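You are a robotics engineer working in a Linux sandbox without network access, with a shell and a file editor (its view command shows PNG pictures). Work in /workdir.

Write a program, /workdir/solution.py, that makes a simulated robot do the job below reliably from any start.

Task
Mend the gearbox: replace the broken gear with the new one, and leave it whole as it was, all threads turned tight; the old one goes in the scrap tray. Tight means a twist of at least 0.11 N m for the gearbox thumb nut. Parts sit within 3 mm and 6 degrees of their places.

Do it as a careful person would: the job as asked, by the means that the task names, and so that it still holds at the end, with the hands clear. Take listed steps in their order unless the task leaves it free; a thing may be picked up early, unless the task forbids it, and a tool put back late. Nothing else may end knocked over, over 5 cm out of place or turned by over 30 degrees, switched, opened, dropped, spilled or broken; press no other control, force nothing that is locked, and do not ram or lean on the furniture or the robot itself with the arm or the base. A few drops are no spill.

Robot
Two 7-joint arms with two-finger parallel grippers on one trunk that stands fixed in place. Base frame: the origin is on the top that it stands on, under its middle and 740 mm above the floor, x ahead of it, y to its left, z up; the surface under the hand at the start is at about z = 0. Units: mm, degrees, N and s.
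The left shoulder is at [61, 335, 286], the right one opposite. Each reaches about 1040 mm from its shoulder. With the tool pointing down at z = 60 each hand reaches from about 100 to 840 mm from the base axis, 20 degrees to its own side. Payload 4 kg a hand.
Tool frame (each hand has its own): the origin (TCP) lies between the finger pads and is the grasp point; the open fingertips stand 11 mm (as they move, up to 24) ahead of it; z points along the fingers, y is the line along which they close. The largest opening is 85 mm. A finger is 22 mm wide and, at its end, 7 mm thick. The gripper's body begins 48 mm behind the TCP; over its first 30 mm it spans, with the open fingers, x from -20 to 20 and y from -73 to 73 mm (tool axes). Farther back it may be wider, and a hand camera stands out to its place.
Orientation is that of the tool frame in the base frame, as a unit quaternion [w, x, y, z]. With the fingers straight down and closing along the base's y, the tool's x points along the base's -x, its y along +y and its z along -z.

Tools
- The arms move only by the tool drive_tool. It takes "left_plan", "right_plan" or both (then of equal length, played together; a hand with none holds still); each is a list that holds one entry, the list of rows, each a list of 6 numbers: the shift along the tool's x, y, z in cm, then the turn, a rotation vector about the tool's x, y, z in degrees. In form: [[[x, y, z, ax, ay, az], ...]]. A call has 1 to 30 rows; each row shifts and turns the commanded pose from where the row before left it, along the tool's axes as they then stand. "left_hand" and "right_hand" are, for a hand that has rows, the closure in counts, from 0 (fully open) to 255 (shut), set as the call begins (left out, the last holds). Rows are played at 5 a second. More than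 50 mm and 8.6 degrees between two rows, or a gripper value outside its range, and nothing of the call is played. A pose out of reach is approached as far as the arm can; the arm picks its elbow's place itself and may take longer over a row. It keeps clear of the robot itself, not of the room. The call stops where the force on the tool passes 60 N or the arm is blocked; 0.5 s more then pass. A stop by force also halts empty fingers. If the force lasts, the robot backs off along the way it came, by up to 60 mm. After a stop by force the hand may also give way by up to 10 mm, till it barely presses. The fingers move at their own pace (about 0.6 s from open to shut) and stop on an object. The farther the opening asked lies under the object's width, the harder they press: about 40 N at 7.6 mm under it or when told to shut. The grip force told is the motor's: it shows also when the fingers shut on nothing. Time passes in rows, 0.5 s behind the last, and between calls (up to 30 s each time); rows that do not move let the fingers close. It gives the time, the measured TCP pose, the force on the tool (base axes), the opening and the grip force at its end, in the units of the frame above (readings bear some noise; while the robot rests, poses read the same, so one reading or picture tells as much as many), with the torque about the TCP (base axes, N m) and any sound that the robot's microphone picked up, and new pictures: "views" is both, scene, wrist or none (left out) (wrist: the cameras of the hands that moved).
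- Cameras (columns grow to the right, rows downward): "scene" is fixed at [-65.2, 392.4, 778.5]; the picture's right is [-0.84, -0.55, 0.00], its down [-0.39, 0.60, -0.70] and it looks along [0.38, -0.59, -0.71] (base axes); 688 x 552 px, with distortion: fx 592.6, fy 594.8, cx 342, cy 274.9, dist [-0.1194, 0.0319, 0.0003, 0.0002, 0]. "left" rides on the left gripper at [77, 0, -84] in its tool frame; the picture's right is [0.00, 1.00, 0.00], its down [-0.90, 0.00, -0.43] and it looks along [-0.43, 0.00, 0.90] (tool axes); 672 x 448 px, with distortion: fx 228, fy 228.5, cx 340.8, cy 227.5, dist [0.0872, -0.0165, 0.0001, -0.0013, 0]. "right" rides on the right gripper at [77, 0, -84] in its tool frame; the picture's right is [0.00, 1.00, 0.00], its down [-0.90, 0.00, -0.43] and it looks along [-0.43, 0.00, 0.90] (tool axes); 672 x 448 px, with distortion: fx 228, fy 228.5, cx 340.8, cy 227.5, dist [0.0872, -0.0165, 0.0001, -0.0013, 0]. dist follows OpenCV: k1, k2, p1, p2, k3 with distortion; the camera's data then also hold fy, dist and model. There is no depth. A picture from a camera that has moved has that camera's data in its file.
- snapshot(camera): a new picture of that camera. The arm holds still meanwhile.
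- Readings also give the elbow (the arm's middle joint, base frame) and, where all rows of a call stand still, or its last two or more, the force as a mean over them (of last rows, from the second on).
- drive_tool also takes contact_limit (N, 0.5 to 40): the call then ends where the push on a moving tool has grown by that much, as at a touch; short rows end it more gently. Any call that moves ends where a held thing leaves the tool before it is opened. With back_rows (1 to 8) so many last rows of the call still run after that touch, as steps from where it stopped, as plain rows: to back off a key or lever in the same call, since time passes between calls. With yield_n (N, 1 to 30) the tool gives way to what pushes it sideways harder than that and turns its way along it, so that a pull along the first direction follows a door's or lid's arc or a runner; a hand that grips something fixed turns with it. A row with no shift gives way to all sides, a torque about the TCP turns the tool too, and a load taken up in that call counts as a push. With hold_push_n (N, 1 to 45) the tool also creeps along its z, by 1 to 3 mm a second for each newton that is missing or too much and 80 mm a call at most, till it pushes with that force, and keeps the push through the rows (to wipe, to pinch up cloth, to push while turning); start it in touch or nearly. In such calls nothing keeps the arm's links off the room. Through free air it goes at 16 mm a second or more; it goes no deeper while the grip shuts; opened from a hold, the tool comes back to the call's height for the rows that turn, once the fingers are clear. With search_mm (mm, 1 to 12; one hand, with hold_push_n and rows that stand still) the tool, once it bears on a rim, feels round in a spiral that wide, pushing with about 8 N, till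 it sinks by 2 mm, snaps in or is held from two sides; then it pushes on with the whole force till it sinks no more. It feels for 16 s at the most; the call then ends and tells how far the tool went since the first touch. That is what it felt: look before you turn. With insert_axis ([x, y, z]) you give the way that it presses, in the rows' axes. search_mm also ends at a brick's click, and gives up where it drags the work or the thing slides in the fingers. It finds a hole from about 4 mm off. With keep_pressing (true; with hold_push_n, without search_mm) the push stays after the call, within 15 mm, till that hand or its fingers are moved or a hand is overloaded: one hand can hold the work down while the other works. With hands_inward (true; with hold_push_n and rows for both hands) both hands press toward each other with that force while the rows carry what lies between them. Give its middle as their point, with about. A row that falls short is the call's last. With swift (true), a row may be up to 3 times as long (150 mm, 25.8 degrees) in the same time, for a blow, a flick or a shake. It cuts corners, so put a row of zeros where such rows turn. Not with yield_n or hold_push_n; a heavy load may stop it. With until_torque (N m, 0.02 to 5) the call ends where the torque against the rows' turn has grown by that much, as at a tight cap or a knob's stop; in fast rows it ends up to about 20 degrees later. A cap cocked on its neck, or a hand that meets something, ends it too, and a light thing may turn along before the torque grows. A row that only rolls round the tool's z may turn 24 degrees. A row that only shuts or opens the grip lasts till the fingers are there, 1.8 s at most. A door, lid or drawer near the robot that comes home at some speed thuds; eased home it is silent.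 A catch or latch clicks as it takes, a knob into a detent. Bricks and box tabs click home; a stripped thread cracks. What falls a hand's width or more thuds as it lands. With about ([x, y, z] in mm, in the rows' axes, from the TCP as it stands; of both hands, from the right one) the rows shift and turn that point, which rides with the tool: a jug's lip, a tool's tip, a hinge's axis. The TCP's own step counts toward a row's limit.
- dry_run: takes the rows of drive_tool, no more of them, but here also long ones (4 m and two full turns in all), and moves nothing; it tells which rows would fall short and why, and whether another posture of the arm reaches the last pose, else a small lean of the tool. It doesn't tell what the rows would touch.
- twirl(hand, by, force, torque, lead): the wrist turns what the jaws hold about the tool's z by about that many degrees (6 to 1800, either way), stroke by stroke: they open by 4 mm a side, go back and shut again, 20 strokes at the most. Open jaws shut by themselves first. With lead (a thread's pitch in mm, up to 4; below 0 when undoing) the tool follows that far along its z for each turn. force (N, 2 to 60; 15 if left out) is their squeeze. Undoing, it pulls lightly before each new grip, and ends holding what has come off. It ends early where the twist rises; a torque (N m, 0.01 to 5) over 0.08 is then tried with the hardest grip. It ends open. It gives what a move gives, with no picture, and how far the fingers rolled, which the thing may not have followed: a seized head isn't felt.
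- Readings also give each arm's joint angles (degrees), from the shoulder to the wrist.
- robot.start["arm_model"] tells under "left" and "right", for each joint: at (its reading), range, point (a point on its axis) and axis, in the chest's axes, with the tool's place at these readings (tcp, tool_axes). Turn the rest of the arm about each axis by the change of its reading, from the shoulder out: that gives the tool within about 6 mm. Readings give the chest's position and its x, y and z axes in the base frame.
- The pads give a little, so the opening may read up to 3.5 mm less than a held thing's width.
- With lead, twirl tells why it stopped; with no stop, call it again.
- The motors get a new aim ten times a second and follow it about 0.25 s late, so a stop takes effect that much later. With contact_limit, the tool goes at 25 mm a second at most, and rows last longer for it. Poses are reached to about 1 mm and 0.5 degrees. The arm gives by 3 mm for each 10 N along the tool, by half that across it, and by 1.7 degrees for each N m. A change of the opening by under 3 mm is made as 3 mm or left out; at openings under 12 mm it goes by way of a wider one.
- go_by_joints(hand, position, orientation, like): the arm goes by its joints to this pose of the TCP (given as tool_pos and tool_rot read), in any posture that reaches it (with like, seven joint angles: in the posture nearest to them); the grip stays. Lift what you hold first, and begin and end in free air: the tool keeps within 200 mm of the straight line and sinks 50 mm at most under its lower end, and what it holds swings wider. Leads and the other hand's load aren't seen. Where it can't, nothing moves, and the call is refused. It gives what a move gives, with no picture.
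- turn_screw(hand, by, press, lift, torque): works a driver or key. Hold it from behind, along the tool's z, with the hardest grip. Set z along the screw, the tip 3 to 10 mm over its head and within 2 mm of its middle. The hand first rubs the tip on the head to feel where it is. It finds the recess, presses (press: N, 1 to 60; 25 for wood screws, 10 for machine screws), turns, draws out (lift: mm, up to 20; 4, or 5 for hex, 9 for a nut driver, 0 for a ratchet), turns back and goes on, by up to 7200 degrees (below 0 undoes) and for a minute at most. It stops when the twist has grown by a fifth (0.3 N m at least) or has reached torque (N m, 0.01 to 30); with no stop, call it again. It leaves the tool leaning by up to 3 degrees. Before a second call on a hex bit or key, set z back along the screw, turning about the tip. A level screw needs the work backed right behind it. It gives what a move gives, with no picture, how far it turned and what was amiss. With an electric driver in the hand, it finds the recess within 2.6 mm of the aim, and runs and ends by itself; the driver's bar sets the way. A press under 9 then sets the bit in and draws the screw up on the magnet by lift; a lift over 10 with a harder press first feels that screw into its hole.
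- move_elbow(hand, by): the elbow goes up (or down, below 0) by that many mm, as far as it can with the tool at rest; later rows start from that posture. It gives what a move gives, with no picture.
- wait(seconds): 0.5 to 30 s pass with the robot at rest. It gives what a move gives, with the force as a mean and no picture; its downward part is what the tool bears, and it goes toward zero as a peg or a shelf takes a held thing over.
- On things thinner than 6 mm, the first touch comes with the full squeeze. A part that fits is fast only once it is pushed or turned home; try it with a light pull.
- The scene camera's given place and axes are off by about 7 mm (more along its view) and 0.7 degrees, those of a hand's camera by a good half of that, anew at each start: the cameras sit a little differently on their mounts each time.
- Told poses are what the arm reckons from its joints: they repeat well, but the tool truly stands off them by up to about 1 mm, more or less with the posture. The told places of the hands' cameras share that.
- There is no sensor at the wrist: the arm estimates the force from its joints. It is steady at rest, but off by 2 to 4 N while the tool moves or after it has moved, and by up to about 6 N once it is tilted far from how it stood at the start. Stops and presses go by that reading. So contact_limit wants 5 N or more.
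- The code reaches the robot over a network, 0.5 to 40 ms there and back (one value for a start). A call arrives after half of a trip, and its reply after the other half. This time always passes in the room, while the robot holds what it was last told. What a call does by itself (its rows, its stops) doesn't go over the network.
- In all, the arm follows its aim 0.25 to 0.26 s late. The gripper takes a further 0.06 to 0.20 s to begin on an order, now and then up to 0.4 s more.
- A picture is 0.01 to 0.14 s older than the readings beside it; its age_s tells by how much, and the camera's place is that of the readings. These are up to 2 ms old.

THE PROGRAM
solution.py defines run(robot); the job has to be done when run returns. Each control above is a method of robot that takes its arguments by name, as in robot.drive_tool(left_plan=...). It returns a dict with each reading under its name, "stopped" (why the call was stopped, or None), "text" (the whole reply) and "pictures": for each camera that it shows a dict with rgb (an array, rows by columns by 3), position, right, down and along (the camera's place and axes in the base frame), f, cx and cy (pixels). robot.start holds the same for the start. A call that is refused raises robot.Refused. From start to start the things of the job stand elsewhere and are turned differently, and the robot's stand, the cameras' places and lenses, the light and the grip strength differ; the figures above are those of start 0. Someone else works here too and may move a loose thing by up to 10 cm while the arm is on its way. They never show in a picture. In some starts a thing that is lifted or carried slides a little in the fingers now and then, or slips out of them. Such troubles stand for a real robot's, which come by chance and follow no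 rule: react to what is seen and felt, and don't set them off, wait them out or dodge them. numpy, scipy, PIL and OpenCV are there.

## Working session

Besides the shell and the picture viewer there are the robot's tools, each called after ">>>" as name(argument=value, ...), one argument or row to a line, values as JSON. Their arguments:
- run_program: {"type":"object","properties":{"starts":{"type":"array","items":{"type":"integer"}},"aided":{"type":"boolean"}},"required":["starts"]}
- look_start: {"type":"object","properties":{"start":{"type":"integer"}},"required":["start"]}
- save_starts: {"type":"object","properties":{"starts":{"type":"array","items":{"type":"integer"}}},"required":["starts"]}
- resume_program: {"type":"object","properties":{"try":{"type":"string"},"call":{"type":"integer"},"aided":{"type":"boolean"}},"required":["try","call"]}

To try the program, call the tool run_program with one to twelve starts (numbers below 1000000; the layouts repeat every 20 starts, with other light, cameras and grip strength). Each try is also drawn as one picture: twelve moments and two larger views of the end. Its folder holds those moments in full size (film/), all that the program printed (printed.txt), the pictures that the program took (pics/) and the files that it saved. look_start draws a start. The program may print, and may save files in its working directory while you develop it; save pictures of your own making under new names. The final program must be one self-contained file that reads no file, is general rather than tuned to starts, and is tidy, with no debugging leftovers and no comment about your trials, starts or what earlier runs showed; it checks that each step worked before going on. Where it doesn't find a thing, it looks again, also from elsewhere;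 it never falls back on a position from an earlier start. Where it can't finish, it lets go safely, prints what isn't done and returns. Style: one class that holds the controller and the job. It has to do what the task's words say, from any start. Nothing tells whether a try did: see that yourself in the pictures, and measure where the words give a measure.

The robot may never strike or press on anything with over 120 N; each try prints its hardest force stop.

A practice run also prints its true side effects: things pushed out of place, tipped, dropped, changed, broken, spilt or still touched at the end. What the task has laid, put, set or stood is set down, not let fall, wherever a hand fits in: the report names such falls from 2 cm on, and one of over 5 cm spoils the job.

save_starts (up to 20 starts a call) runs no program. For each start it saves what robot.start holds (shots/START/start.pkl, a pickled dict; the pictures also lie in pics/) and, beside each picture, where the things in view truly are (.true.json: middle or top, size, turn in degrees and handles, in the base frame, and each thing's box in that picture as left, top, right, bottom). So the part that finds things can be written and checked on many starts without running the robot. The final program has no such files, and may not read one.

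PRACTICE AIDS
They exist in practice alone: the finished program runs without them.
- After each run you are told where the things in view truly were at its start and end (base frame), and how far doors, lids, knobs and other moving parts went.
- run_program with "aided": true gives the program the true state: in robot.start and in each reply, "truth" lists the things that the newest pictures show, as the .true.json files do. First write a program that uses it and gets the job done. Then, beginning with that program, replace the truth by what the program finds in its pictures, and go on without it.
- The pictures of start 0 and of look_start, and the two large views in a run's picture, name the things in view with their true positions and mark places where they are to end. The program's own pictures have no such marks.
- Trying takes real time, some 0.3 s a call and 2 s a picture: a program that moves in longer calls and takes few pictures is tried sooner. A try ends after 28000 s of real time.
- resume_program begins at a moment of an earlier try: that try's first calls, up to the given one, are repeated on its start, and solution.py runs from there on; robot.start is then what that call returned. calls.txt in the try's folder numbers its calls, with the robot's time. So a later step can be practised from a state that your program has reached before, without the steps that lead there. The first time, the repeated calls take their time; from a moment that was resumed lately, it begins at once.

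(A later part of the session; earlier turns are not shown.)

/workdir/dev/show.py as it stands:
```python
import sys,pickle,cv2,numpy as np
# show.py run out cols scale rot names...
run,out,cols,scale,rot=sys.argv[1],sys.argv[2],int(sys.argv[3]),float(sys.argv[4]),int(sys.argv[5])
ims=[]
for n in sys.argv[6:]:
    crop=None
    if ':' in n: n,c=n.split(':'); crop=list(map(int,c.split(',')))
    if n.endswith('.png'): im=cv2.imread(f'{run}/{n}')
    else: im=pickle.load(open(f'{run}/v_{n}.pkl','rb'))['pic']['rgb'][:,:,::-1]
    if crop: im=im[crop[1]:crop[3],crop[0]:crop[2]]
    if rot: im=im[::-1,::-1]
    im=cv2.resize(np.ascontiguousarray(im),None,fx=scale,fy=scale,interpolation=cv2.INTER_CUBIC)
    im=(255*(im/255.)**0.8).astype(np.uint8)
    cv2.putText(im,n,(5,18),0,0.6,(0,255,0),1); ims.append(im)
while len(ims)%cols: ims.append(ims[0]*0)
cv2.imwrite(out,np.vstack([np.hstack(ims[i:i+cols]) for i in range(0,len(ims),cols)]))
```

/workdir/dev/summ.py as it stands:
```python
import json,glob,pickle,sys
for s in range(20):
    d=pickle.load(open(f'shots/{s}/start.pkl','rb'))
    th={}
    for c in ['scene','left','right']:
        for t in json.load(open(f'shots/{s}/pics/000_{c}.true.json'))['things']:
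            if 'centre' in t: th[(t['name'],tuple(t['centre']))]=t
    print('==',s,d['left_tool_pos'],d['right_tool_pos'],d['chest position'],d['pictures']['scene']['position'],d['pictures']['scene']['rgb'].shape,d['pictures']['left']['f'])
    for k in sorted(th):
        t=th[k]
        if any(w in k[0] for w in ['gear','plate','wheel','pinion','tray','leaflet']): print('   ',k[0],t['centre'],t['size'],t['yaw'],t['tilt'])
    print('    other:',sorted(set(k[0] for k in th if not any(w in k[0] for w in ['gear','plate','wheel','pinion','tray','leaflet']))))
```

```bash
cd /workdir; python3 dev/summ.py | cut -c1-220 | head -150
```

```text
== 0 [446.2, 110.8, 313.4] [480.8, -252.2, 280.2] [-0.0, 0.0, 285.7] [-65.2 392.4 778.5] (552, 688, 3) 228.0
    broken gear [338.0, 0.0, 40.0] [56.0, 56.0, 36.0] -90.0 0
    gearbox thumb nut [338.0, -89.0, 66.0] [23.0, 23.0, 12.0] -90.0 0
    gearbox thumb nut [338.0, 89.0, 66.0] [23.0, 23.0, 12.0] -90.0 0
    green top plate [338.0, 0.0, 55.0] [216.0, 44.0, 10.0] -90.0 0
    leaflet [575.0, -15.0, 133.0] [420.0, 193.0, 265.0] -91.0 0
    new gear [412.0, 187.0, 18.0] [56.0, 56.0, 36.0] -40.0 0
    red handwheel [338.0, 38.0, 74.0] [48.0, 48.0, 21.0] -90.0 0
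    scrap tray [233.0, -262.0, 12.0] [110.0, 100.0, 24.0] -57.0 0
    steel pinion [338.0, 38.0, 49.0] [18.0, 18.0, 55.0] -90.0 0
    yellow gear [338.0, -38.0, 40.0] [56.0, 56.0, 36.0] -90.0 0
    other: ['brass pole', 'white horse']
== 1 [437.0, 143.1, 267.0] [494.8, -222.8, 299.3] [0.0, -0.2, 285.9] [-137.  -496.6  772. ] (552, 688, 3) 228.0
    broken gear [338.0, 0.0, 40.0] [56.0, 56.0, 36.0] -90.0 0
    gearbox thumb nut [338.0, -89.0, 66.0] [23.0, 23.0, 12.0] -90.0 0
    gearbox thumb nut [338.0, 89.0, 66.0] [23.0, 23.0, 12.0] -90.0 0
    green top plate [338.0, 0.0, 55.0] [216.0, 44.0, 10.0] -90.0 0
    leaflet [546.0, 13.0, 133.0] [420.0, 193.0, 265.0] -95.0 0
    new gear [127.0, -64.0, 18.0] [56.0, 56.0, 36.0] -155.0 0
    red handwheel [338.0, 38.0, 74.0] [48.0, 48.0, 21.0] -90.0 0
    steel pinion [338.0, 38.0, 49.0] [18.0, 18.0, 55.0] -90.0 0
    yellow gear [338.0, -38.0, 40.0] [56.0, 56.0, 36.0] -90.0 0
    other: ['brass pole', 'pole block', 'white horse']
== 2 [367.0, 83.3, 372.2] [422.5, -182.0, 324.5] [-0.1, 0.1, 285.8] [ 105.5 -688.1  604. ] (552, 688, 3) 228.0
    broken gear [388.0, -50.0, 40.0] [56.0, 56.0, 36.0] -90.0 0
    gearbox thumb nut [388.0, -139.0, 66.0] [23.0, 23.0, 12.0] -90.0 0
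    gearbox thumb nut [388.0, 39.0, 66.0] [23.0, 23.0, 12.0] -90.0 0
    green top plate [388.0, -50.0, 55.0] [216.0, 44.0, 10.0] -90.0 0
    leaflet [600.0, -41.0, 133.0] [420.0, 193.0, 265.0] -86.0 0
    new gear [208.0, 187.0, 18.0] [56.0, 56.0, 36.0] -170.0 0
    red handwheel [388.0, -12.0, 74.0] [48.0, 48.0, 21.0] -90.0 0
    scrap tray [207.0, -34.0, 12.0] [110.0, 100.0, 24.0] 66.0 0
    yellow gear [388.0, -88.0, 40.0] [56.0, 56.0, 36.0] -90.0 0
    other: ['brass pole', 'white horse']
== 3 [436.5, 144.7, 294.6] [418.5, -191.2, 357.1] [0.0, 0.0, 285.7] [-174.   365.1  738.3] (552, 688, 3) 228.0
    broken gear [288.0, 0.0, 40.0] [56.0, 56.0, 36.0] -90.0 0
    gearbox thumb nut [288.0, -89.0, 66.0] [23.0, 23.0, 12.0] -90.0 0
    gearbox thumb nut [288.0, 89.0, 66.0] [23.0, 23.0, 12.0] -90.0 0
    green top plate [288.0, 0.0, 55.0] [216.0, 44.0, 10.0] -90.0 0
    leaflet [518.0, -71.0, 133.0] [420.0, 193.0, 265.0] -86.0 0
    new gear [112.0, 13.0, 18.0] [56.0, 56.0, 36.0] 110.0 0
    red handwheel [288.0, 38.0, 74.0] [48.0, 48.0, 21.0] -90.0 0
    yellow gear [288.0, -38.0, 40.0] [56.0, 56.0, 36.0] -90.0 0
    other: ['brass pole', 'pole block', 'white horse']
== 4 [427.1, 171.5, 316.7] [411.5, -205.5, 340.3] [-0.1, 0.0, 285.7] [-193.1  254.2  873.8] (552, 688, 3) 228.0
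    broken gear [388.0, -50.0, 40.0] [56.0, 56.0, 36.0] -90.0 0
    gearbox thumb nut [388.0, -139.0, 66.0] [23.0, 23.0, 12.0] -90.0 0
    gearbox thumb nut [388.0, 39.0, 66.0] [23.0, 23.0, 12.0] -90.0 0
    green top plate [388.0, -50.0, 55.0] [216.0, 44.0, 10.0] -90.0 0
    leaflet [583.0, -64.0, 133.0] [420.0, 193.0, 265.0] -78.0 0
    new gear [280.0, 198.0, 18.0] [56.0, 56.0, 36.0] 179.0 0
    red handwheel [388.0, -12.0, 74.0] [48.0, 48.0, 21.0] -90.0 0
    steel pinion [388.0, -12.0, 49.0] [18.0, 18.0, 55.0] -90.0 0
    yellow gear [388.0, -88.0, 40.0] [56.0, 56.0, 36.0] -90.0 0
    other: ['brass pole', 'white horse']
== 5 [536.0, 86.7, 317.5] [409.7, -209.8, 366.2] [-0.1, 0.0, 285.8] [-297.6  494.5  960.9] (552, 688, 3) 228.0
    broken gear [388.0, -50.0, 40.0] [56.0, 56.0, 36.0] -90.0 0
    gearbox thumb nut [388.0, -139.0, 66.0] [23.0, 23.0, 12.0] -90.0 0
    gearbox thumb nut [388.0, 39.0, 66.0] [23.0, 23.0, 12.0] -90.0 0
    green top plate [388.0, -50.0, 55.0] [216.0, 44.0, 10.0] -90.0 0
    leaflet [569.0, -159.0, 133.0] [420.0, 193.0, 265.0] -89.0 0
    new gear [177.0, -116.0, 18.0] [56.0, 56.0, 36.0] -29.0 0
    red handwheel [388.0, -12.0, 74.0] [48.0, 48.0, 21.0] -90.0 0
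    scrap tray [280.0, -268.0, 12.0] [110.0, 100.0, 24.0] -166.0 0
    yellow gear [388.0, -88.0, 40.0] [56.0, 56.0, 36.0] -90.0 0
    other: ['brass pole', 'pole block', 'white horse']
== 6 [491.5, 231.9, 321.3] [491.0, -233.5, 297.8] [-0.1, -0.1, 285.7] [ -95.9 -252.5  830.1] (552, 688, 3) 228.0
    broken gear [388.0, 0.0, 40.0] [56.0, 56.0, 36.0] -90.0 0
    gearbox thumb nut [388.0, -89.0, 66.0] [23.0, 23.0, 12.0] -90.0 0
    gearbox thumb nut [388.0, 89.0, 66.0] [23.0, 23.0, 12.0] -90.0 0
    green top plate [388.0, 0.0, 55.0] [216.0, 44.0, 10.0] -90.0 0
    leaflet [602.0, -51.0, 133.0] [420.0, 193.0, 265.0] -100.0 0
    new gear [131.0, 141.0, 18.0] [56.0, 56.0, 36.0] 118.0 0
    red handwheel [388.0, 38.0, 74.0] [48.0, 48.0, 21.0] -90.0 0
    yellow gear [388.0, -38.0, 40.0] [56.0, 56.0, 36.0] -90.0 0
    other: ['brass pole', 'pole block', 'white horse']
== 7 [421.4, 183.8, 299.9] [398.0, -231.3, 368.3] [0.1, 0.1, 285.8] [-124.  -438.9  756.3] (552, 688, 3) 228.0
    broken gear [338.0, 0.0, 40.0] [56.0, 56.0, 36.0] -90.0 0
    gearbox thumb nut [338.0, -89.0, 66.0] [23.0, 23.0, 12.0] -90.0 0
    gearbox thumb nut [338.0, 89.0, 66.0] [23.0, 23.0, 12.0] -90.0 0
    green top plate [338.0, 0.0, 55.0] [216.0, 44.0, 10.0] -90.0 0
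    leaflet [534.0, -7.0, 133.0] [420.0, 193.0, 265.0] -93.0 0
    new gear [288.0, 241.0, 18.0] [56.0, 56.0, 36.0] -128.0 0
    red handwheel [338.0, 38.0, 74.0] [48.0, 48.0, 21.0] -90.0 0
    yellow gear [338.0, -38.0, 40.0] [56.0, 56.0, 36.0] -90.0 0
    other: ['brass pole', 'pole block', 'white horse']
== 8 [437.9, 140.0, 279.7] [474.8, -265.1, 271.3] [0.0, 0.1, 285.7] [-122.8 -381.2  826.9] (552, 688, 3) 228.0
    broken gear [388.0, -50.0, 40.0] [56.0, 56.0, 36.0] -90.0 0
    gearbox thumb nut [388.0, -139.0, 66.0] [23.0, 23.0, 12.0] -90.0 0
    gearbox thumb nut [388.0, 39.0, 66.0] [23.0, 23.0, 12.0] -90.0 0
    green top plate [388.0, -50.0, 55.0] [216.0, 44.0, 10.0] -90.0 0
    leaflet [590.0, -65.0, 133.0] [420.0, 193.0, 265.0] -98.0 0
    new gear [275.0, 116.0, 18.0] [56.0, 56.0, 36.0] -104.0 0
    red handwheel [388.0, -12.0, 74.0] [48.0, 48.0, 21.0] -90.0 0
    yellow gear [388.0, -88.0, 40.0] [56.0, 56.0, 36.0] -90.0 0
    other: ['brass pole', 'pole block', 'white horse']
== 9 [512.2, 182.6, 279.0] [473.6, -266.6, 337.0] [0.3, 0.1, 285.9] [-220.7 -760.   957.4] (552, 688, 3) 228.0
    broken gear [338.0, 0.0, 40.0] [56.0, 56.0, 36.0] -90.0 0
    gearbox thumb nut [338.0, -89.0, 66.0] [23.0, 23.0, 12.0] -90.0 0
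    gearbox thumb nut [338.0, 89.0, 66.0] [23.0, 23.0, 12.0] -90.0 0
    green top plate [338.0, 0.0, 55.0] [216.0, 44.0, 10.0] -90.0 0
    leaflet [530.0, 9.0, 133.0] [420.0, 193.0, 265.0] -86.0 0
    new gear [296.0, 256.0, 18.0] [56.0, 56.0, 36.0] -8.0 0
    red handwheel [338.0, 38.0, 74.0] [48.0, 48.0, 21.0] -90.0 0
    steel pinion [338.0, 38.0, 49.0] [18.0, 18.0, 55.0] -90.0 0
    yellow gear [338.0, -38.0, 40.0] [56.0, 56.0, 36.0] -90.0 0
    other: ['brass pole', 'pole block', 'white horse']
== 10 [503.8, 204.7, 286.3] [432.3, -155.0, 310.9] [0.1, -0.1, 286.0] [ 59.5 365.3 828.7] (552, 688, 3) 228.0
    broken gear [338.0, 0.0, 40.0] [56.0, 56.0, 36.0] -90.0 0
    gearbox thumb nut [338.0, -89.0, 66.0] [23.0, 23.0, 12.0] -90.0 0
    gearbox thumb nut [338.0, 89.0, 66.0] [23.0, 23.0, 12.0] -90.0 0
    green top plate [338.0, 0.0, 55.0] [216.0, 44.0, 10.0] -90.0 0
    leaflet [569.0, 70.0, 133.0] [420.0, 193.0, 265.0] -91.0 0
    new gear [388.0, 181.0, 18.0] [56.0, 56.0, 36.0] 45.0 0
    red handwheel [338.0, 38.0, 74.0] [48.0, 48.0, 21.0] -90.0 0
    scrap tray [339.0, -217.0, 12.0] [110.0, 100.0, 24.0] -65.0 0
    yellow gear [338.0, -38.0, 40.0] [56.0, 56.0, 36.0] -90.0 0
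    other: ['brass pole', 'pole block', 'white horse']
== 11 [436.4, 144.0, 333.9] [466.9, -277.0, 269.0] [-0.0, -0.1, 285.9] [-144.8  474.1  619.9] (552, 688, 3) 228.0
    broken gear [288.0, 0.0, 40.0] [56.0, 56.0, 36.0] -90.0 0
    gearbox thumb nut [288.0, -89.0, 66.0] [23.0, 23.0, 12.0] -90.0 0
    gearbox thumb nut [288.0, 89.0, 66.0] [23.0, 23.0, 12.0] -90.0 0
    green top plate [288.0, 0.0, 55.0] [216.0, 44.0, 10.0] -90.0 0
    leaflet [459.0, -119.0, 133.0] [420.0, 193.0, 265.0] -94.0 0
    new gear [170.0, -26.0, 18.0] [56.0, 56.0, 36.0] -112.0 0
    red handwheel [288.0, 38.0, 74.0] [48.0, 48.0, 21.0] -90.0 0
    scrap tray [217.0, -211.0, 12.0] [110.0, 100.0, 24.0] -105.0 0
    steel pinion [288.0, 38.0, 49.0] [18.0, 18.0, 55.0] -90.0 0
    yellow gear [288.0, -38.0, 40.0] [56.0, 56.0, 36.0] -90.0 0
    other: ['brass pole', 'pole block', 'white horse']
== 12 [440.3, 132.6, 325.7] [429.5, -165.5, 266.4] [-0.0, -0.1, 285.8] [-188.1 -435.1  738.9] (552, 688, 3) 228.0
    broken gear [288.0, 0.0, 40.0] [56.0, 56.0, 36.0] -90.0 0
    gearbox thumb nut [288.0, -89.0, 66.0] [23.0, 23.0, 12.0] -90.0 0
    gearbox thumb nut [288.0, 89.0, 66.0] [23.0, 23.0, 12.0] -90.0 0
    green top plate [288.0, 0.0, 55.0] [216.0, 44.0, 10.0] -90.0 0
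    leaflet [466.0, -23.0, 133.0] [420.0, 193.0, 265.0] -101.0 0
    new gear [207.0, 180.0, 18.0] [56.0, 56.0, 36.0] 103.0 0
    red handwheel [288.0, 38.0, 74.0] [48.0, 48.0, 21.0] -90.0 0
    scrap tray [186.0, -238.0, 12.0] [110.0, 100.0, 24.0] -85.0 0
    steel pinion [288.0, 38.0, 49.0] [18.0, 18.0, 55.0] -90.0 0
    yellow gear [288.0, -38.0, 40.0] [56.0, 56.0, 36.0] -90.0 0
    other: ['brass pole', 'pole block', 'white horse']
== 13 [423.9, 176.7, 375.7] [413.5, -202.2, 341.3] [-0.1, 0.0, 285.7] [-103.7  411.5  855.2] (552, 688, 3) 228.0
    broken gear [338.0, 0.0, 40.0] [56.0, 56.0, 36.0] -90.0 0
    gearbox thumb nut [338.0, -89.0, 66.0] [23.0, 23.0, 12.0] -90.0 0
    gearbox thumb nut [338.0, 89.0, 66.0] [23.0, 23.0, 12.0] -90.0 0
    green top plate [338.0, 0.0, 55.0] [216.0, 44.0, 10.0] -90.0 0
    leaflet [521.0, 42.0, 133.0] [420.0, 193.0, 265.0] -97.0 0
    new gear [235.0, 100.0, 18.0] [56.0, 56.0, 36.0] -13.0 0
    red handwheel [338.0, 38.0, 74.0] [48.0, 48.0, 21.0] -90.0 0
```

View /workdir/dev/m_scene0.png

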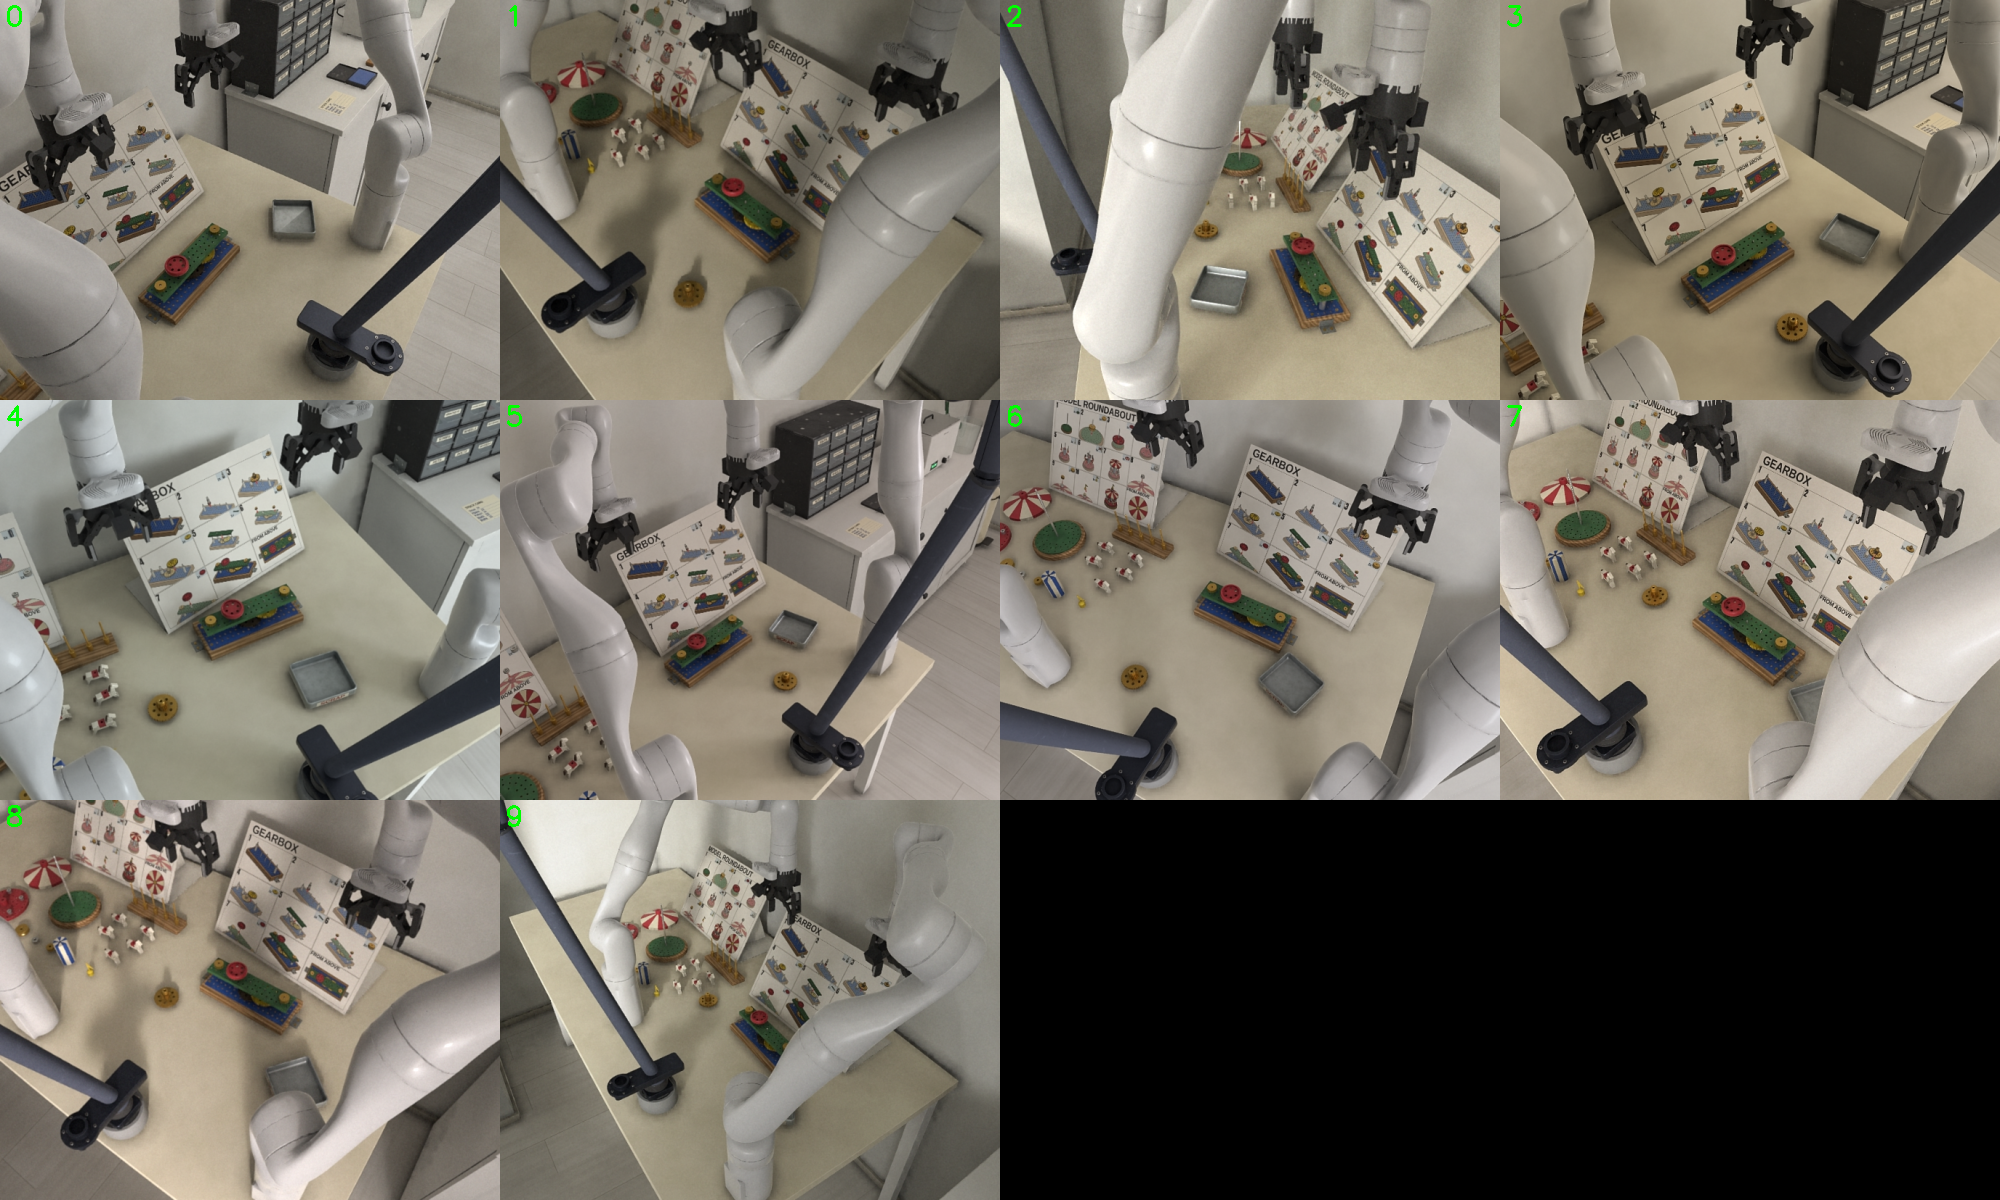

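```bash
cd /workdir; python3 dev/summ.py | cut -c1-220 | grep -E "==|tray|new gear|broken|leaflet" | tail -36; for r in runs/*; do echo $r $(ls $r | grep v_ | sed 's/v_//;s/.pkl//' | tr '\n' ' '); done; python3 dev/show.py runs/002_start0 dev/a.png 3 1 0 g1 g2 g3 g4 s1 s2 s3 n1 n2
```

```text
== 12 [440.3, 132.6, 325.7] [429.5, -165.5, 266.4] [-0.0, -0.1, 285.8] [-188.1 -435.1  738.9] (552, 688, 3) 228.0
    broken gear [288.0, 0.0, 40.0] [56.0, 56.0, 36.0] -90.0 0
    leaflet [466.0, -23.0, 133.0] [420.0, 193.0, 265.0] -101.0 0
    new gear [207.0, 180.0, 18.0] [56.0, 56.0, 36.0] 103.0 0
    scrap tray [186.0, -238.0, 12.0] [110.0, 100.0, 24.0] -85.0 0
== 13 [423.9, 176.7, 375.7] [413.5, -202.2, 341.3] [-0.1, 0.0, 285.7] [-103.7  411.5  855.2] (552, 688, 3) 228.0
    broken gear [338.0, 0.0, 40.0] [56.0, 56.0, 36.0] -90.0 0
    leaflet [521.0, 42.0, 133.0] [420.0, 193.0, 265.0] -97.0 0
    new gear [235.0, 100.0, 18.0] [56.0, 56.0, 36.0] -13.0 0
== 14 [366.2, 86.0, 360.6] [521.5, -409.2, 287.0] [0.1, 0.1, 285.8] [-117.4  344.9  721.6] (552, 688, 3) 228.0
    broken gear [388.0, -100.0, 40.0] [56.0, 56.0, 36.0] -90.0 0
    leaflet [602.0, -101.0, 133.0] [420.0, 193.0, 265.0] -83.0 0
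    new gear [233.0, 44.0, 18.0] [56.0, 56.0, 36.0] -32.0 0
== 15 [458.5, 34.2, 375.0] [448.0, -438.7, 284.5] [0.1, 0.1, 285.6] [-86.5 151.5 814.8] (552, 688, 3) 228.0
    broken gear [388.0, -100.0, 40.0] [56.0, 56.0, 36.0] -90.0 0
    leaflet [586.0, -136.0, 133.0] [420.0, 193.0, 265.0] -83.0 0
    new gear [280.0, -174.0, 18.0] [56.0, 56.0, 36.0] 67.0 0
    scrap tray [275.0, -315.0, 12.0] [110.0, 100.0, 24.0] -71.0 0
== 16 [355.6, 121.7, 371.4] [469.4, -274.2, 314.9] [-0.0, -0.1, 285.7] [-350.8 -704.2  886.2] (552, 688, 3) 228.0
    broken gear [288.0, 0.0, 40.0] [56.0, 56.0, 36.0] -90.0 0
    leaflet [489.0, 23.0, 133.0] [420.0, 193.0, 265.0] -91.0 0
    new gear [154.0, 201.0, 18.0] [56.0, 56.0, 36.0] -105.0 0
    scrap tray [288.0, -230.0, 12.0] [110.0, 100.0, 24.0] -100.0 0
== 17 [362.8, 98.9, 370.9] [425.2, -175.0, 293.0] [0.0, -0.0, 285.9] [-245.9 -420.6  696.2] (552, 688, 3) 228.0
    broken gear [288.0, 0.0, 40.0] [56.0, 56.0, 36.0] -90.0 0
    leaflet [455.0, -107.0, 133.0] [420.0, 193.0, 265.0] -96.0 0
    new gear [261.0, 185.0, 18.0] [56.0, 56.0, 36.0] 35.0 0
    scrap tray [160.0, -204.0, 12.0] [110.0, 100.0, 24.0] -100.0 0
== 18 [430.7, 160.3, 273.8] [431.0, -160.6, 332.2] [0.0, -0.1, 286.0] [-128.9  292.4  831.7] (552, 688, 3) 228.0
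    broken gear [338.0, 0.0, 40.0] [56.0, 56.0, 36.0] -90.0 0
    leaflet [530.0, -52.0, 133.0] [420.0, 193.0, 265.0] -80.0 0
    new gear [202.0, 109.0, 18.0] [56.0, 56.0, 36.0] -156.0 0
== 19 [412.5, 202.5, 314.5] [497.8, -218.9, 298.4] [0.1, -0.0, 285.9] [127.6 611.9 702.2] (552, 688, 3) 228.0
    broken gear [338.0, 0.0, 40.0] [56.0, 56.0, 36.0] -90.0 0
    leaflet [543.0, -57.0, 133.0] [420.0, 193.0, 265.0] -98.0 0
    new gear [211.0, 26.0, 18.0] [56.0, 56.0, 36.0] -130.0 0
runs/002_start0 g1 g2 g3 g4 leaf0 leaf1 leaf2 leaf3 leaf4 leaf5 leaf6 n1 n2 s1 s2 s3
runs/003_start0 f120 f150 f180 f200 f220 f240 f255 f30 f60 f90 w0 w1 w2
runs/004_start0 n0 n1 p0 w0 w1 w2 w3 w4 w5
runs/005_start0 held m n0 n1 n2 set set2 stud
runs/006_start0 held off open0 open1 open2 open3 plate0 plate1 plate2 plate3 plate4 plate5 plate6 set set2
runs/007_start0 b0 b1 b2 b3 b4 e0 g0 g1 g2 g3 g4 g5 i100 i104 i107 i110 i113 i116 i71 i73 i76 i79 i82 i86 i92 y0 y1 y2 y3 y4
runs/008_start0 newin o0-2.5 o01.5 o03.5 o1.50 o2.50 os0-2.5 os03.5 os2.50 pl0 pl1 pl2 pl3 pl4 yh yin yin2
runs/009_start0 n0 n1 n2 n3 n4 n5 plon t0 t1 t2
runs/010_start0 n5 n6
runs/011_start0
runs/012_start0 n1 n2 n3 w0 w1 w2 w3 w4
runs/013_start0 w4 w5 w6
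```

View /workdir/dev/a.png

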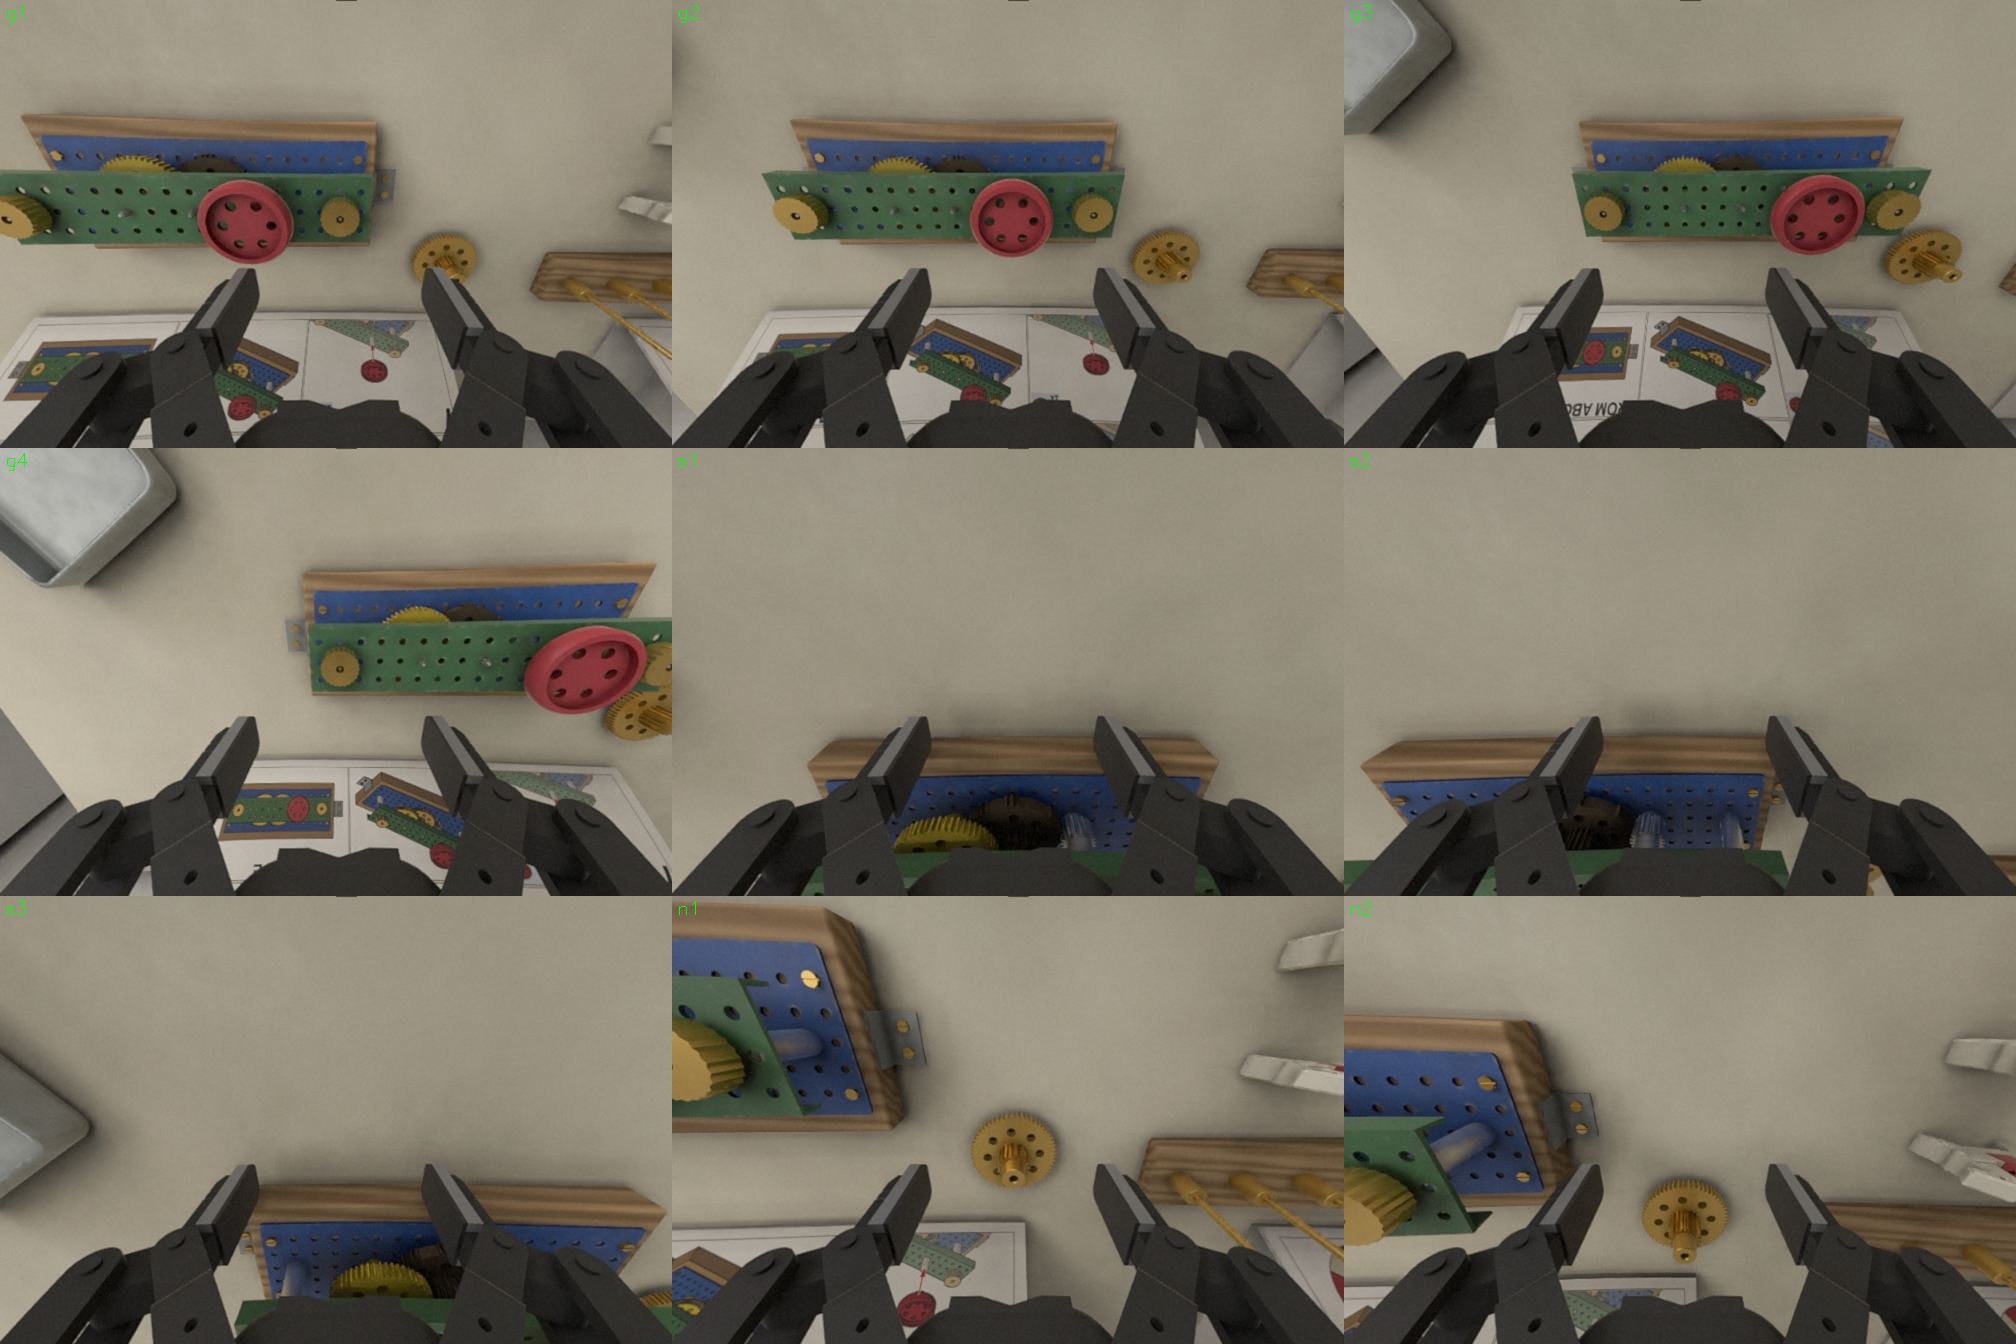

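```bash
cd /workdir; python3 - <<'E'
import pickle,cv2,numpy as np
L=[('003','w1'),('004','w2'),('004','p0'),('005','held'),('005','stud'),('006','plate1'),('006','plate3'),('006','open1'),('007','y1'),('007','b1'),('007','e0'),('007','g2')]
ims=[]
for r,n in L:
    d=pickle.load(open(f'runs/{r}_start0/v_{n}.pkl','rb'))
    im=np.ascontiguousarray(d['pic']['rgb'][:,:,::-1]); cv2.putText(im,r+n+str(np.round(d['pose'][0])),(5,18),0,.6,(0,255,0),1); ims.append(im)
cv2.imwrite('dev/a.png',np.vstack([np.hstack(ims[i:i+3]) for i in range(0,12,3)]))
print(d['pic'].keys()); print({k:v for k,v in d['pic'].items() if k!='rgb'})
E
```

```text
dict_keys(['position', 'right', 'down', 'along', 'f', 'cx', 'cy', 'fy', 'dist', 'model', 'age_s', 'rgb'])
{'position': array([412.8, 262.6, 135.1]), 'right': array([ 1.    , -0.0021, -0.004 ]), 'down': array([-2.000e-04, -9.037e-01,  4.281e-01]), 'along': array([-0.0045, -0.4281, -0.9037]), 'f': 228.0, 'cx': 340.8, 'cy': 227.5, 'fy': 228.5, 'dist': array([ 0.0872, -0.0165,  0.0001, -0.0013,  0.    ]), 'model': 'radial', 'age_s': 0.047}
```

View /workdir/dev/a.png

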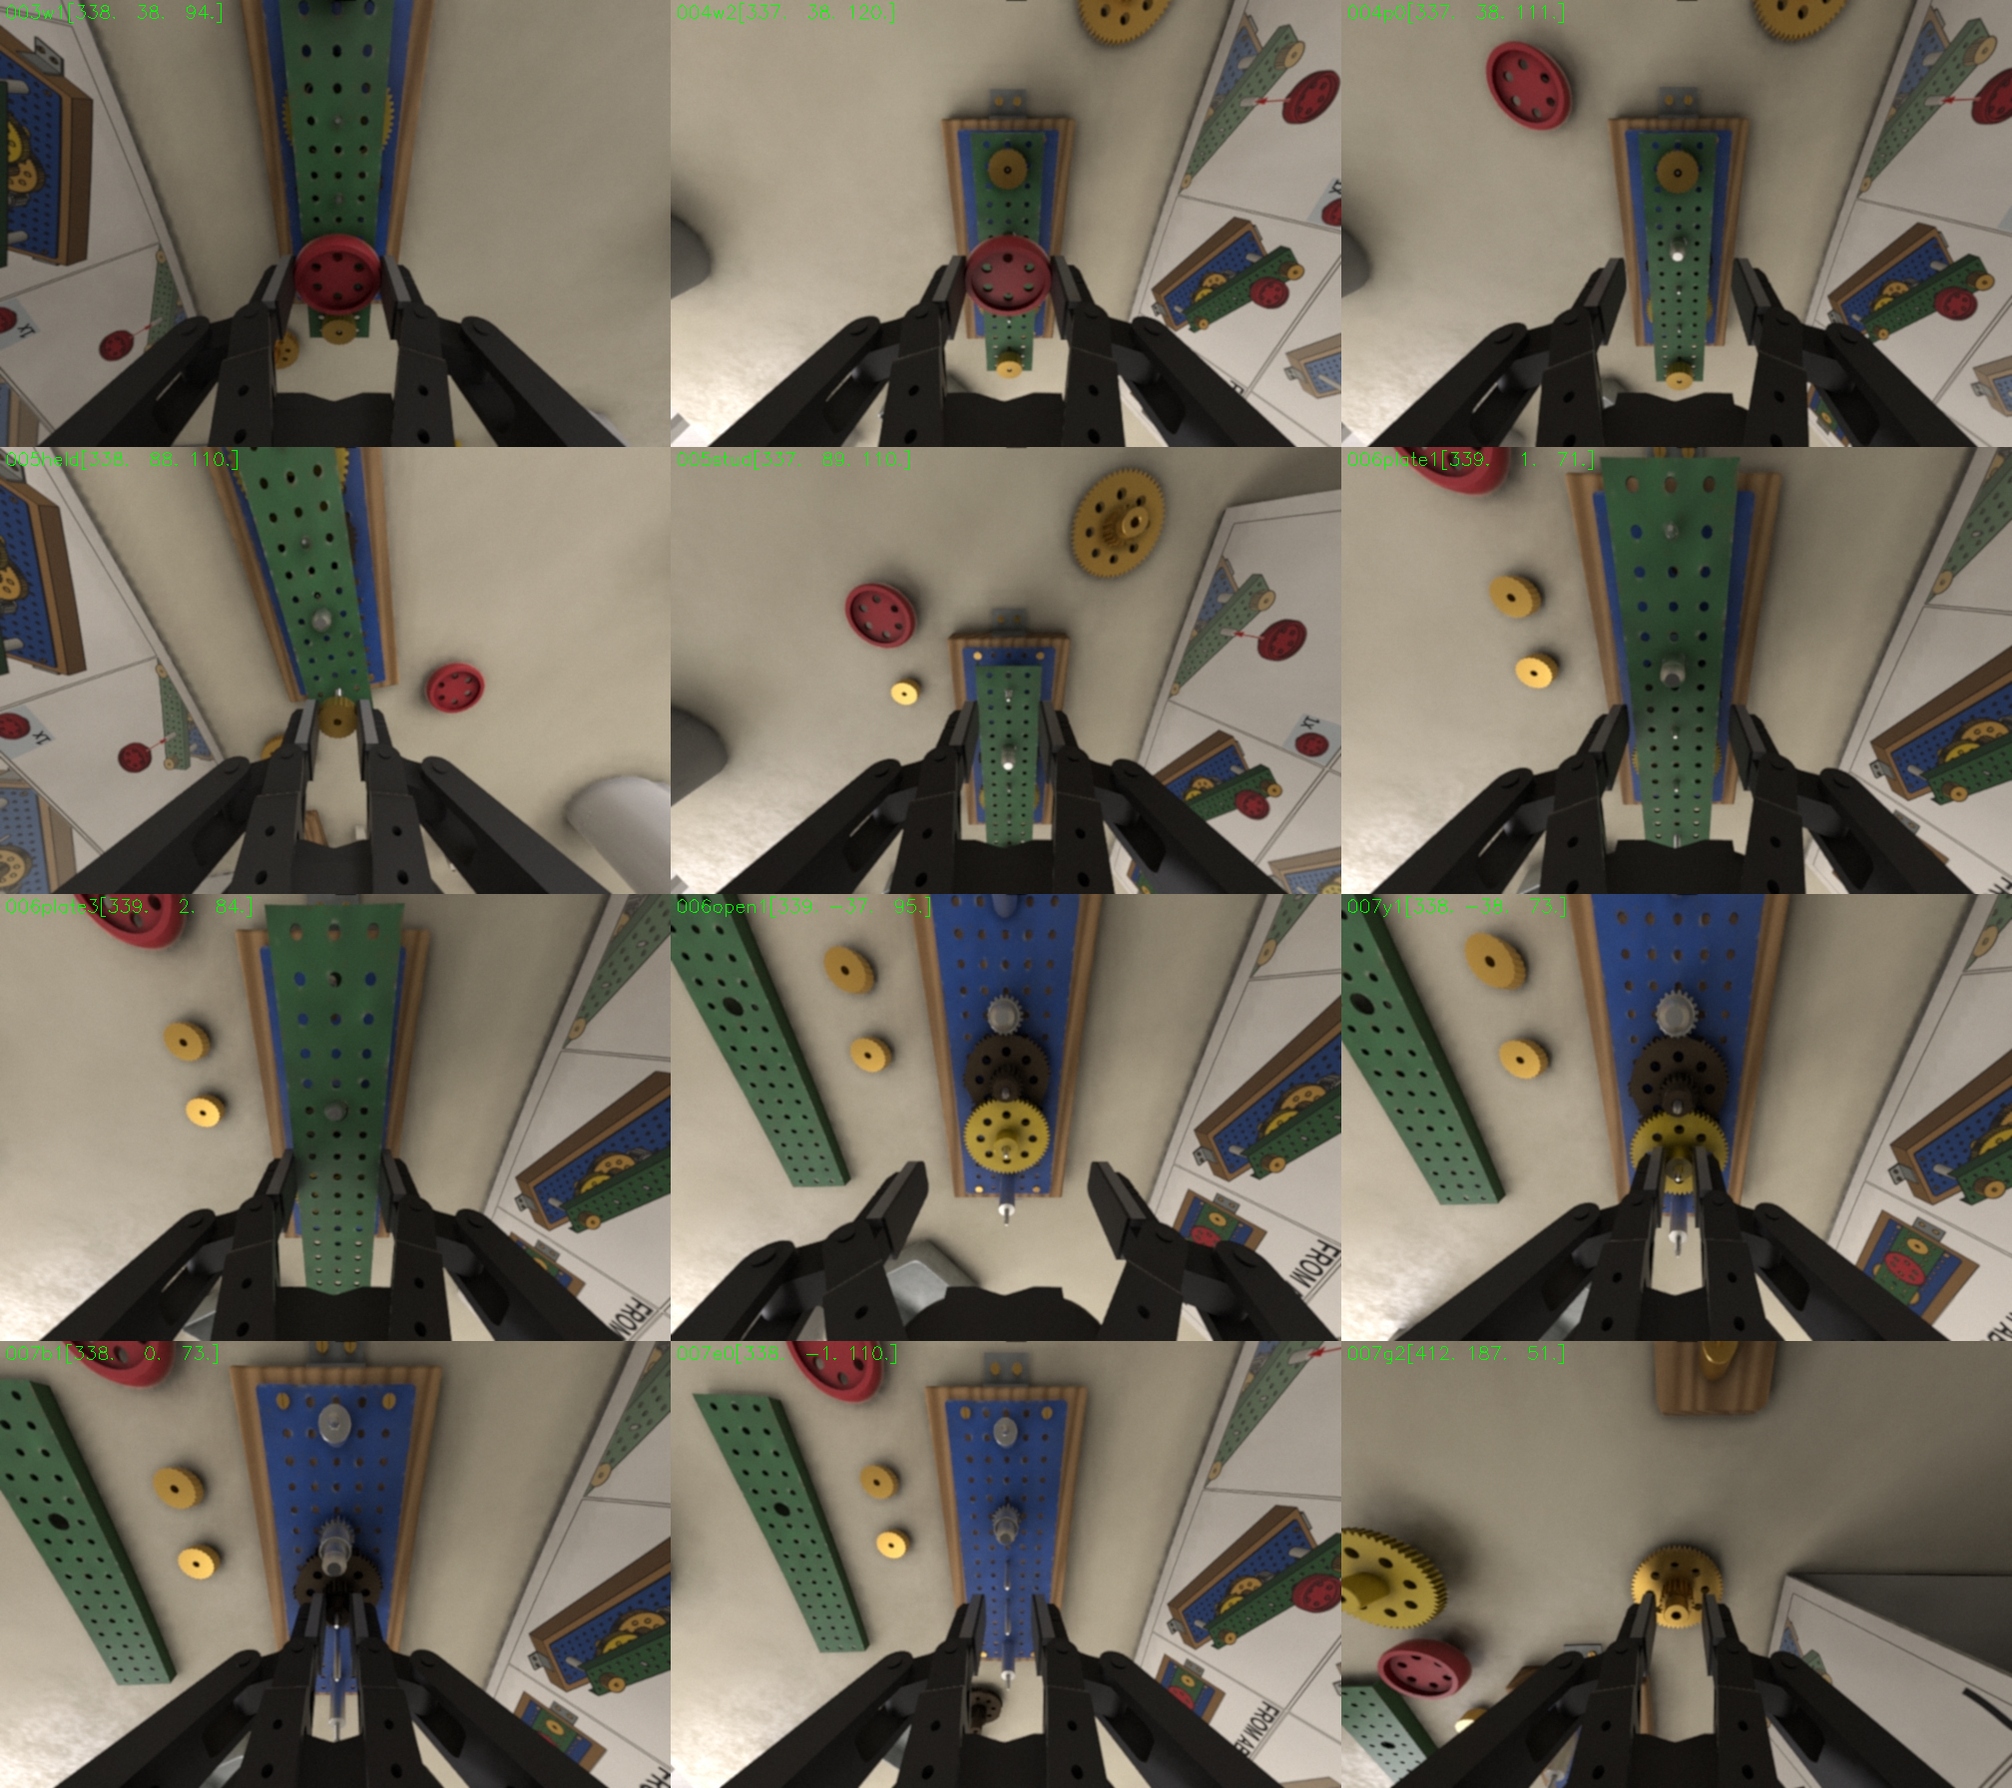

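```bash
cd /workdir; ls runs/007_start0 runs/007_start0/pics | head -70; cat runs/007_start0/pics/$(ls runs/007_start0/pics | grep json | head -1); echo; cat dev/e9.py; cat dev/e10.py; tail -5 runs/007_start0/calls.txt | cut -c1-300
```

```text
runs/007_start0:
calls.txt
film
film.png
pics
printed.txt
solution.py
v_b0.pkl
v_b1.pkl
v_b2.pkl
v_b3.pkl
v_b4.pkl
v_e0.pkl
v_g0.pkl
v_g1.pkl
v_g2.pkl
v_g3.pkl
v_g4.pkl
v_g5.pkl
v_i100.pkl
v_i104.pkl
v_i107.pkl
v_i110.pkl
v_i113.pkl
v_i116.pkl
v_i71.pkl
v_i73.pkl
v_i76.pkl
v_i79.pkl
v_i82.pkl
v_i86.pkl
v_i92.pkl
v_y0.pkl
v_y1.pkl
v_y2.pkl
v_y3.pkl
v_y4.pkl

runs/007_start0/pics:
170_right.json
170_right.png
172_right.json
172_right.png
175_right.json
175_right.png
179_right.json
179_right.png
182_right.json
182_right.png
185_right.json
185_right.png
189_right.json
189_right.png
191_right.json
191_right.png
195_right.json
195_right.png
198_right.json
198_right.png
202_right.json
202_right.png
204_right.json
204_right.png
206_right.json
206_right.png
209_right.json
209_right.png
211_right.json
211_right.png
213_right.json
{"position": [338.7, 37.6, 156.1], "right": [1.0, 0.0018, -0.0043], "down": [0.0035, -0.9029, 0.4298], "along": [-0.0031, -0.4298, -0.9029], "f": 228.0, "cx": 340.8, "cy": 227.5, "fy": 228.5, "dist": [0.0872, -0.0165, 0.0001, -0.0013, 0], "model": "radial", "age_s": 0.049}
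def run(robot):
    b=B(robot); h='right'
    b.raw(h,[[0,0,0,0,0,-20]]*9)
    b.jgo(h,[337.6,88.7,85.5],Y(0))
    for i in range(3):
        r=b.twirl(h,by=1080,force=15,torque=0.2,lead=1); b.snap(h,'n5',['nut'])
        if r['stopped']: break
    b.grip(h,cnt(34))
    b.jgo(h,[337.6,88.7,85.5],Y(0))
    b.raw(h,[Z]*4,grip=255)
    for i in range(22):
        b.raw(h,[[0,0,0,0,0,1.5 if i<12 else 5],Z,Z],tag='twist')
        if i%3==0: b.snap(h,'n6',['nut'])
def run(robot):
    b=B(robot); h='right'
    log={}
    def nut(r):
        return [t['yaw'] for t in r['truth'] if 'nut' in t['name'] and t['centre'][1]>70 and t['centre'][2]>50][0]
    def sweep(name,step,n,grip):
        robot.drive_tool(right_plan=[[Z]*3],right_hand=grip); L=[]
        for i in range(n):
            r=robot.drive_tool(right_plan=[[[0,0,0,0,0,step]]])
            R=quat(r['right_tool_rot'])
            L.append((np.degrees(np.arctan2(-R[0,1],R[1,1])),nut(r),r['right_wrist_torque'][2],r['right_gripper_force']))
        L=np.array(L); log[name]=L
        print(name); print(np.round(L.reshape(-1,8,4).mean(1),3)); pickle.dump(log,open('log.pkl','wb'))
    b.grip(h,cnt(32)); b.jgo(h,[337.5,88.6,85],Y(0))
    sweep('cw grip',3,32,255)
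    sweep('ccw free',-3,32,cnt(32))
    sweep('cw free',3,32,cnt(32))
    sweep('ccw grip',-4,40,255)
    sweep('cw grip2',4,56,255)
209 556.1 s snapshot
210 556.8 s drive_tool
211 556.8 s snapshot
212 557.5 s drive_tool
213 557.5 s snapshot
```

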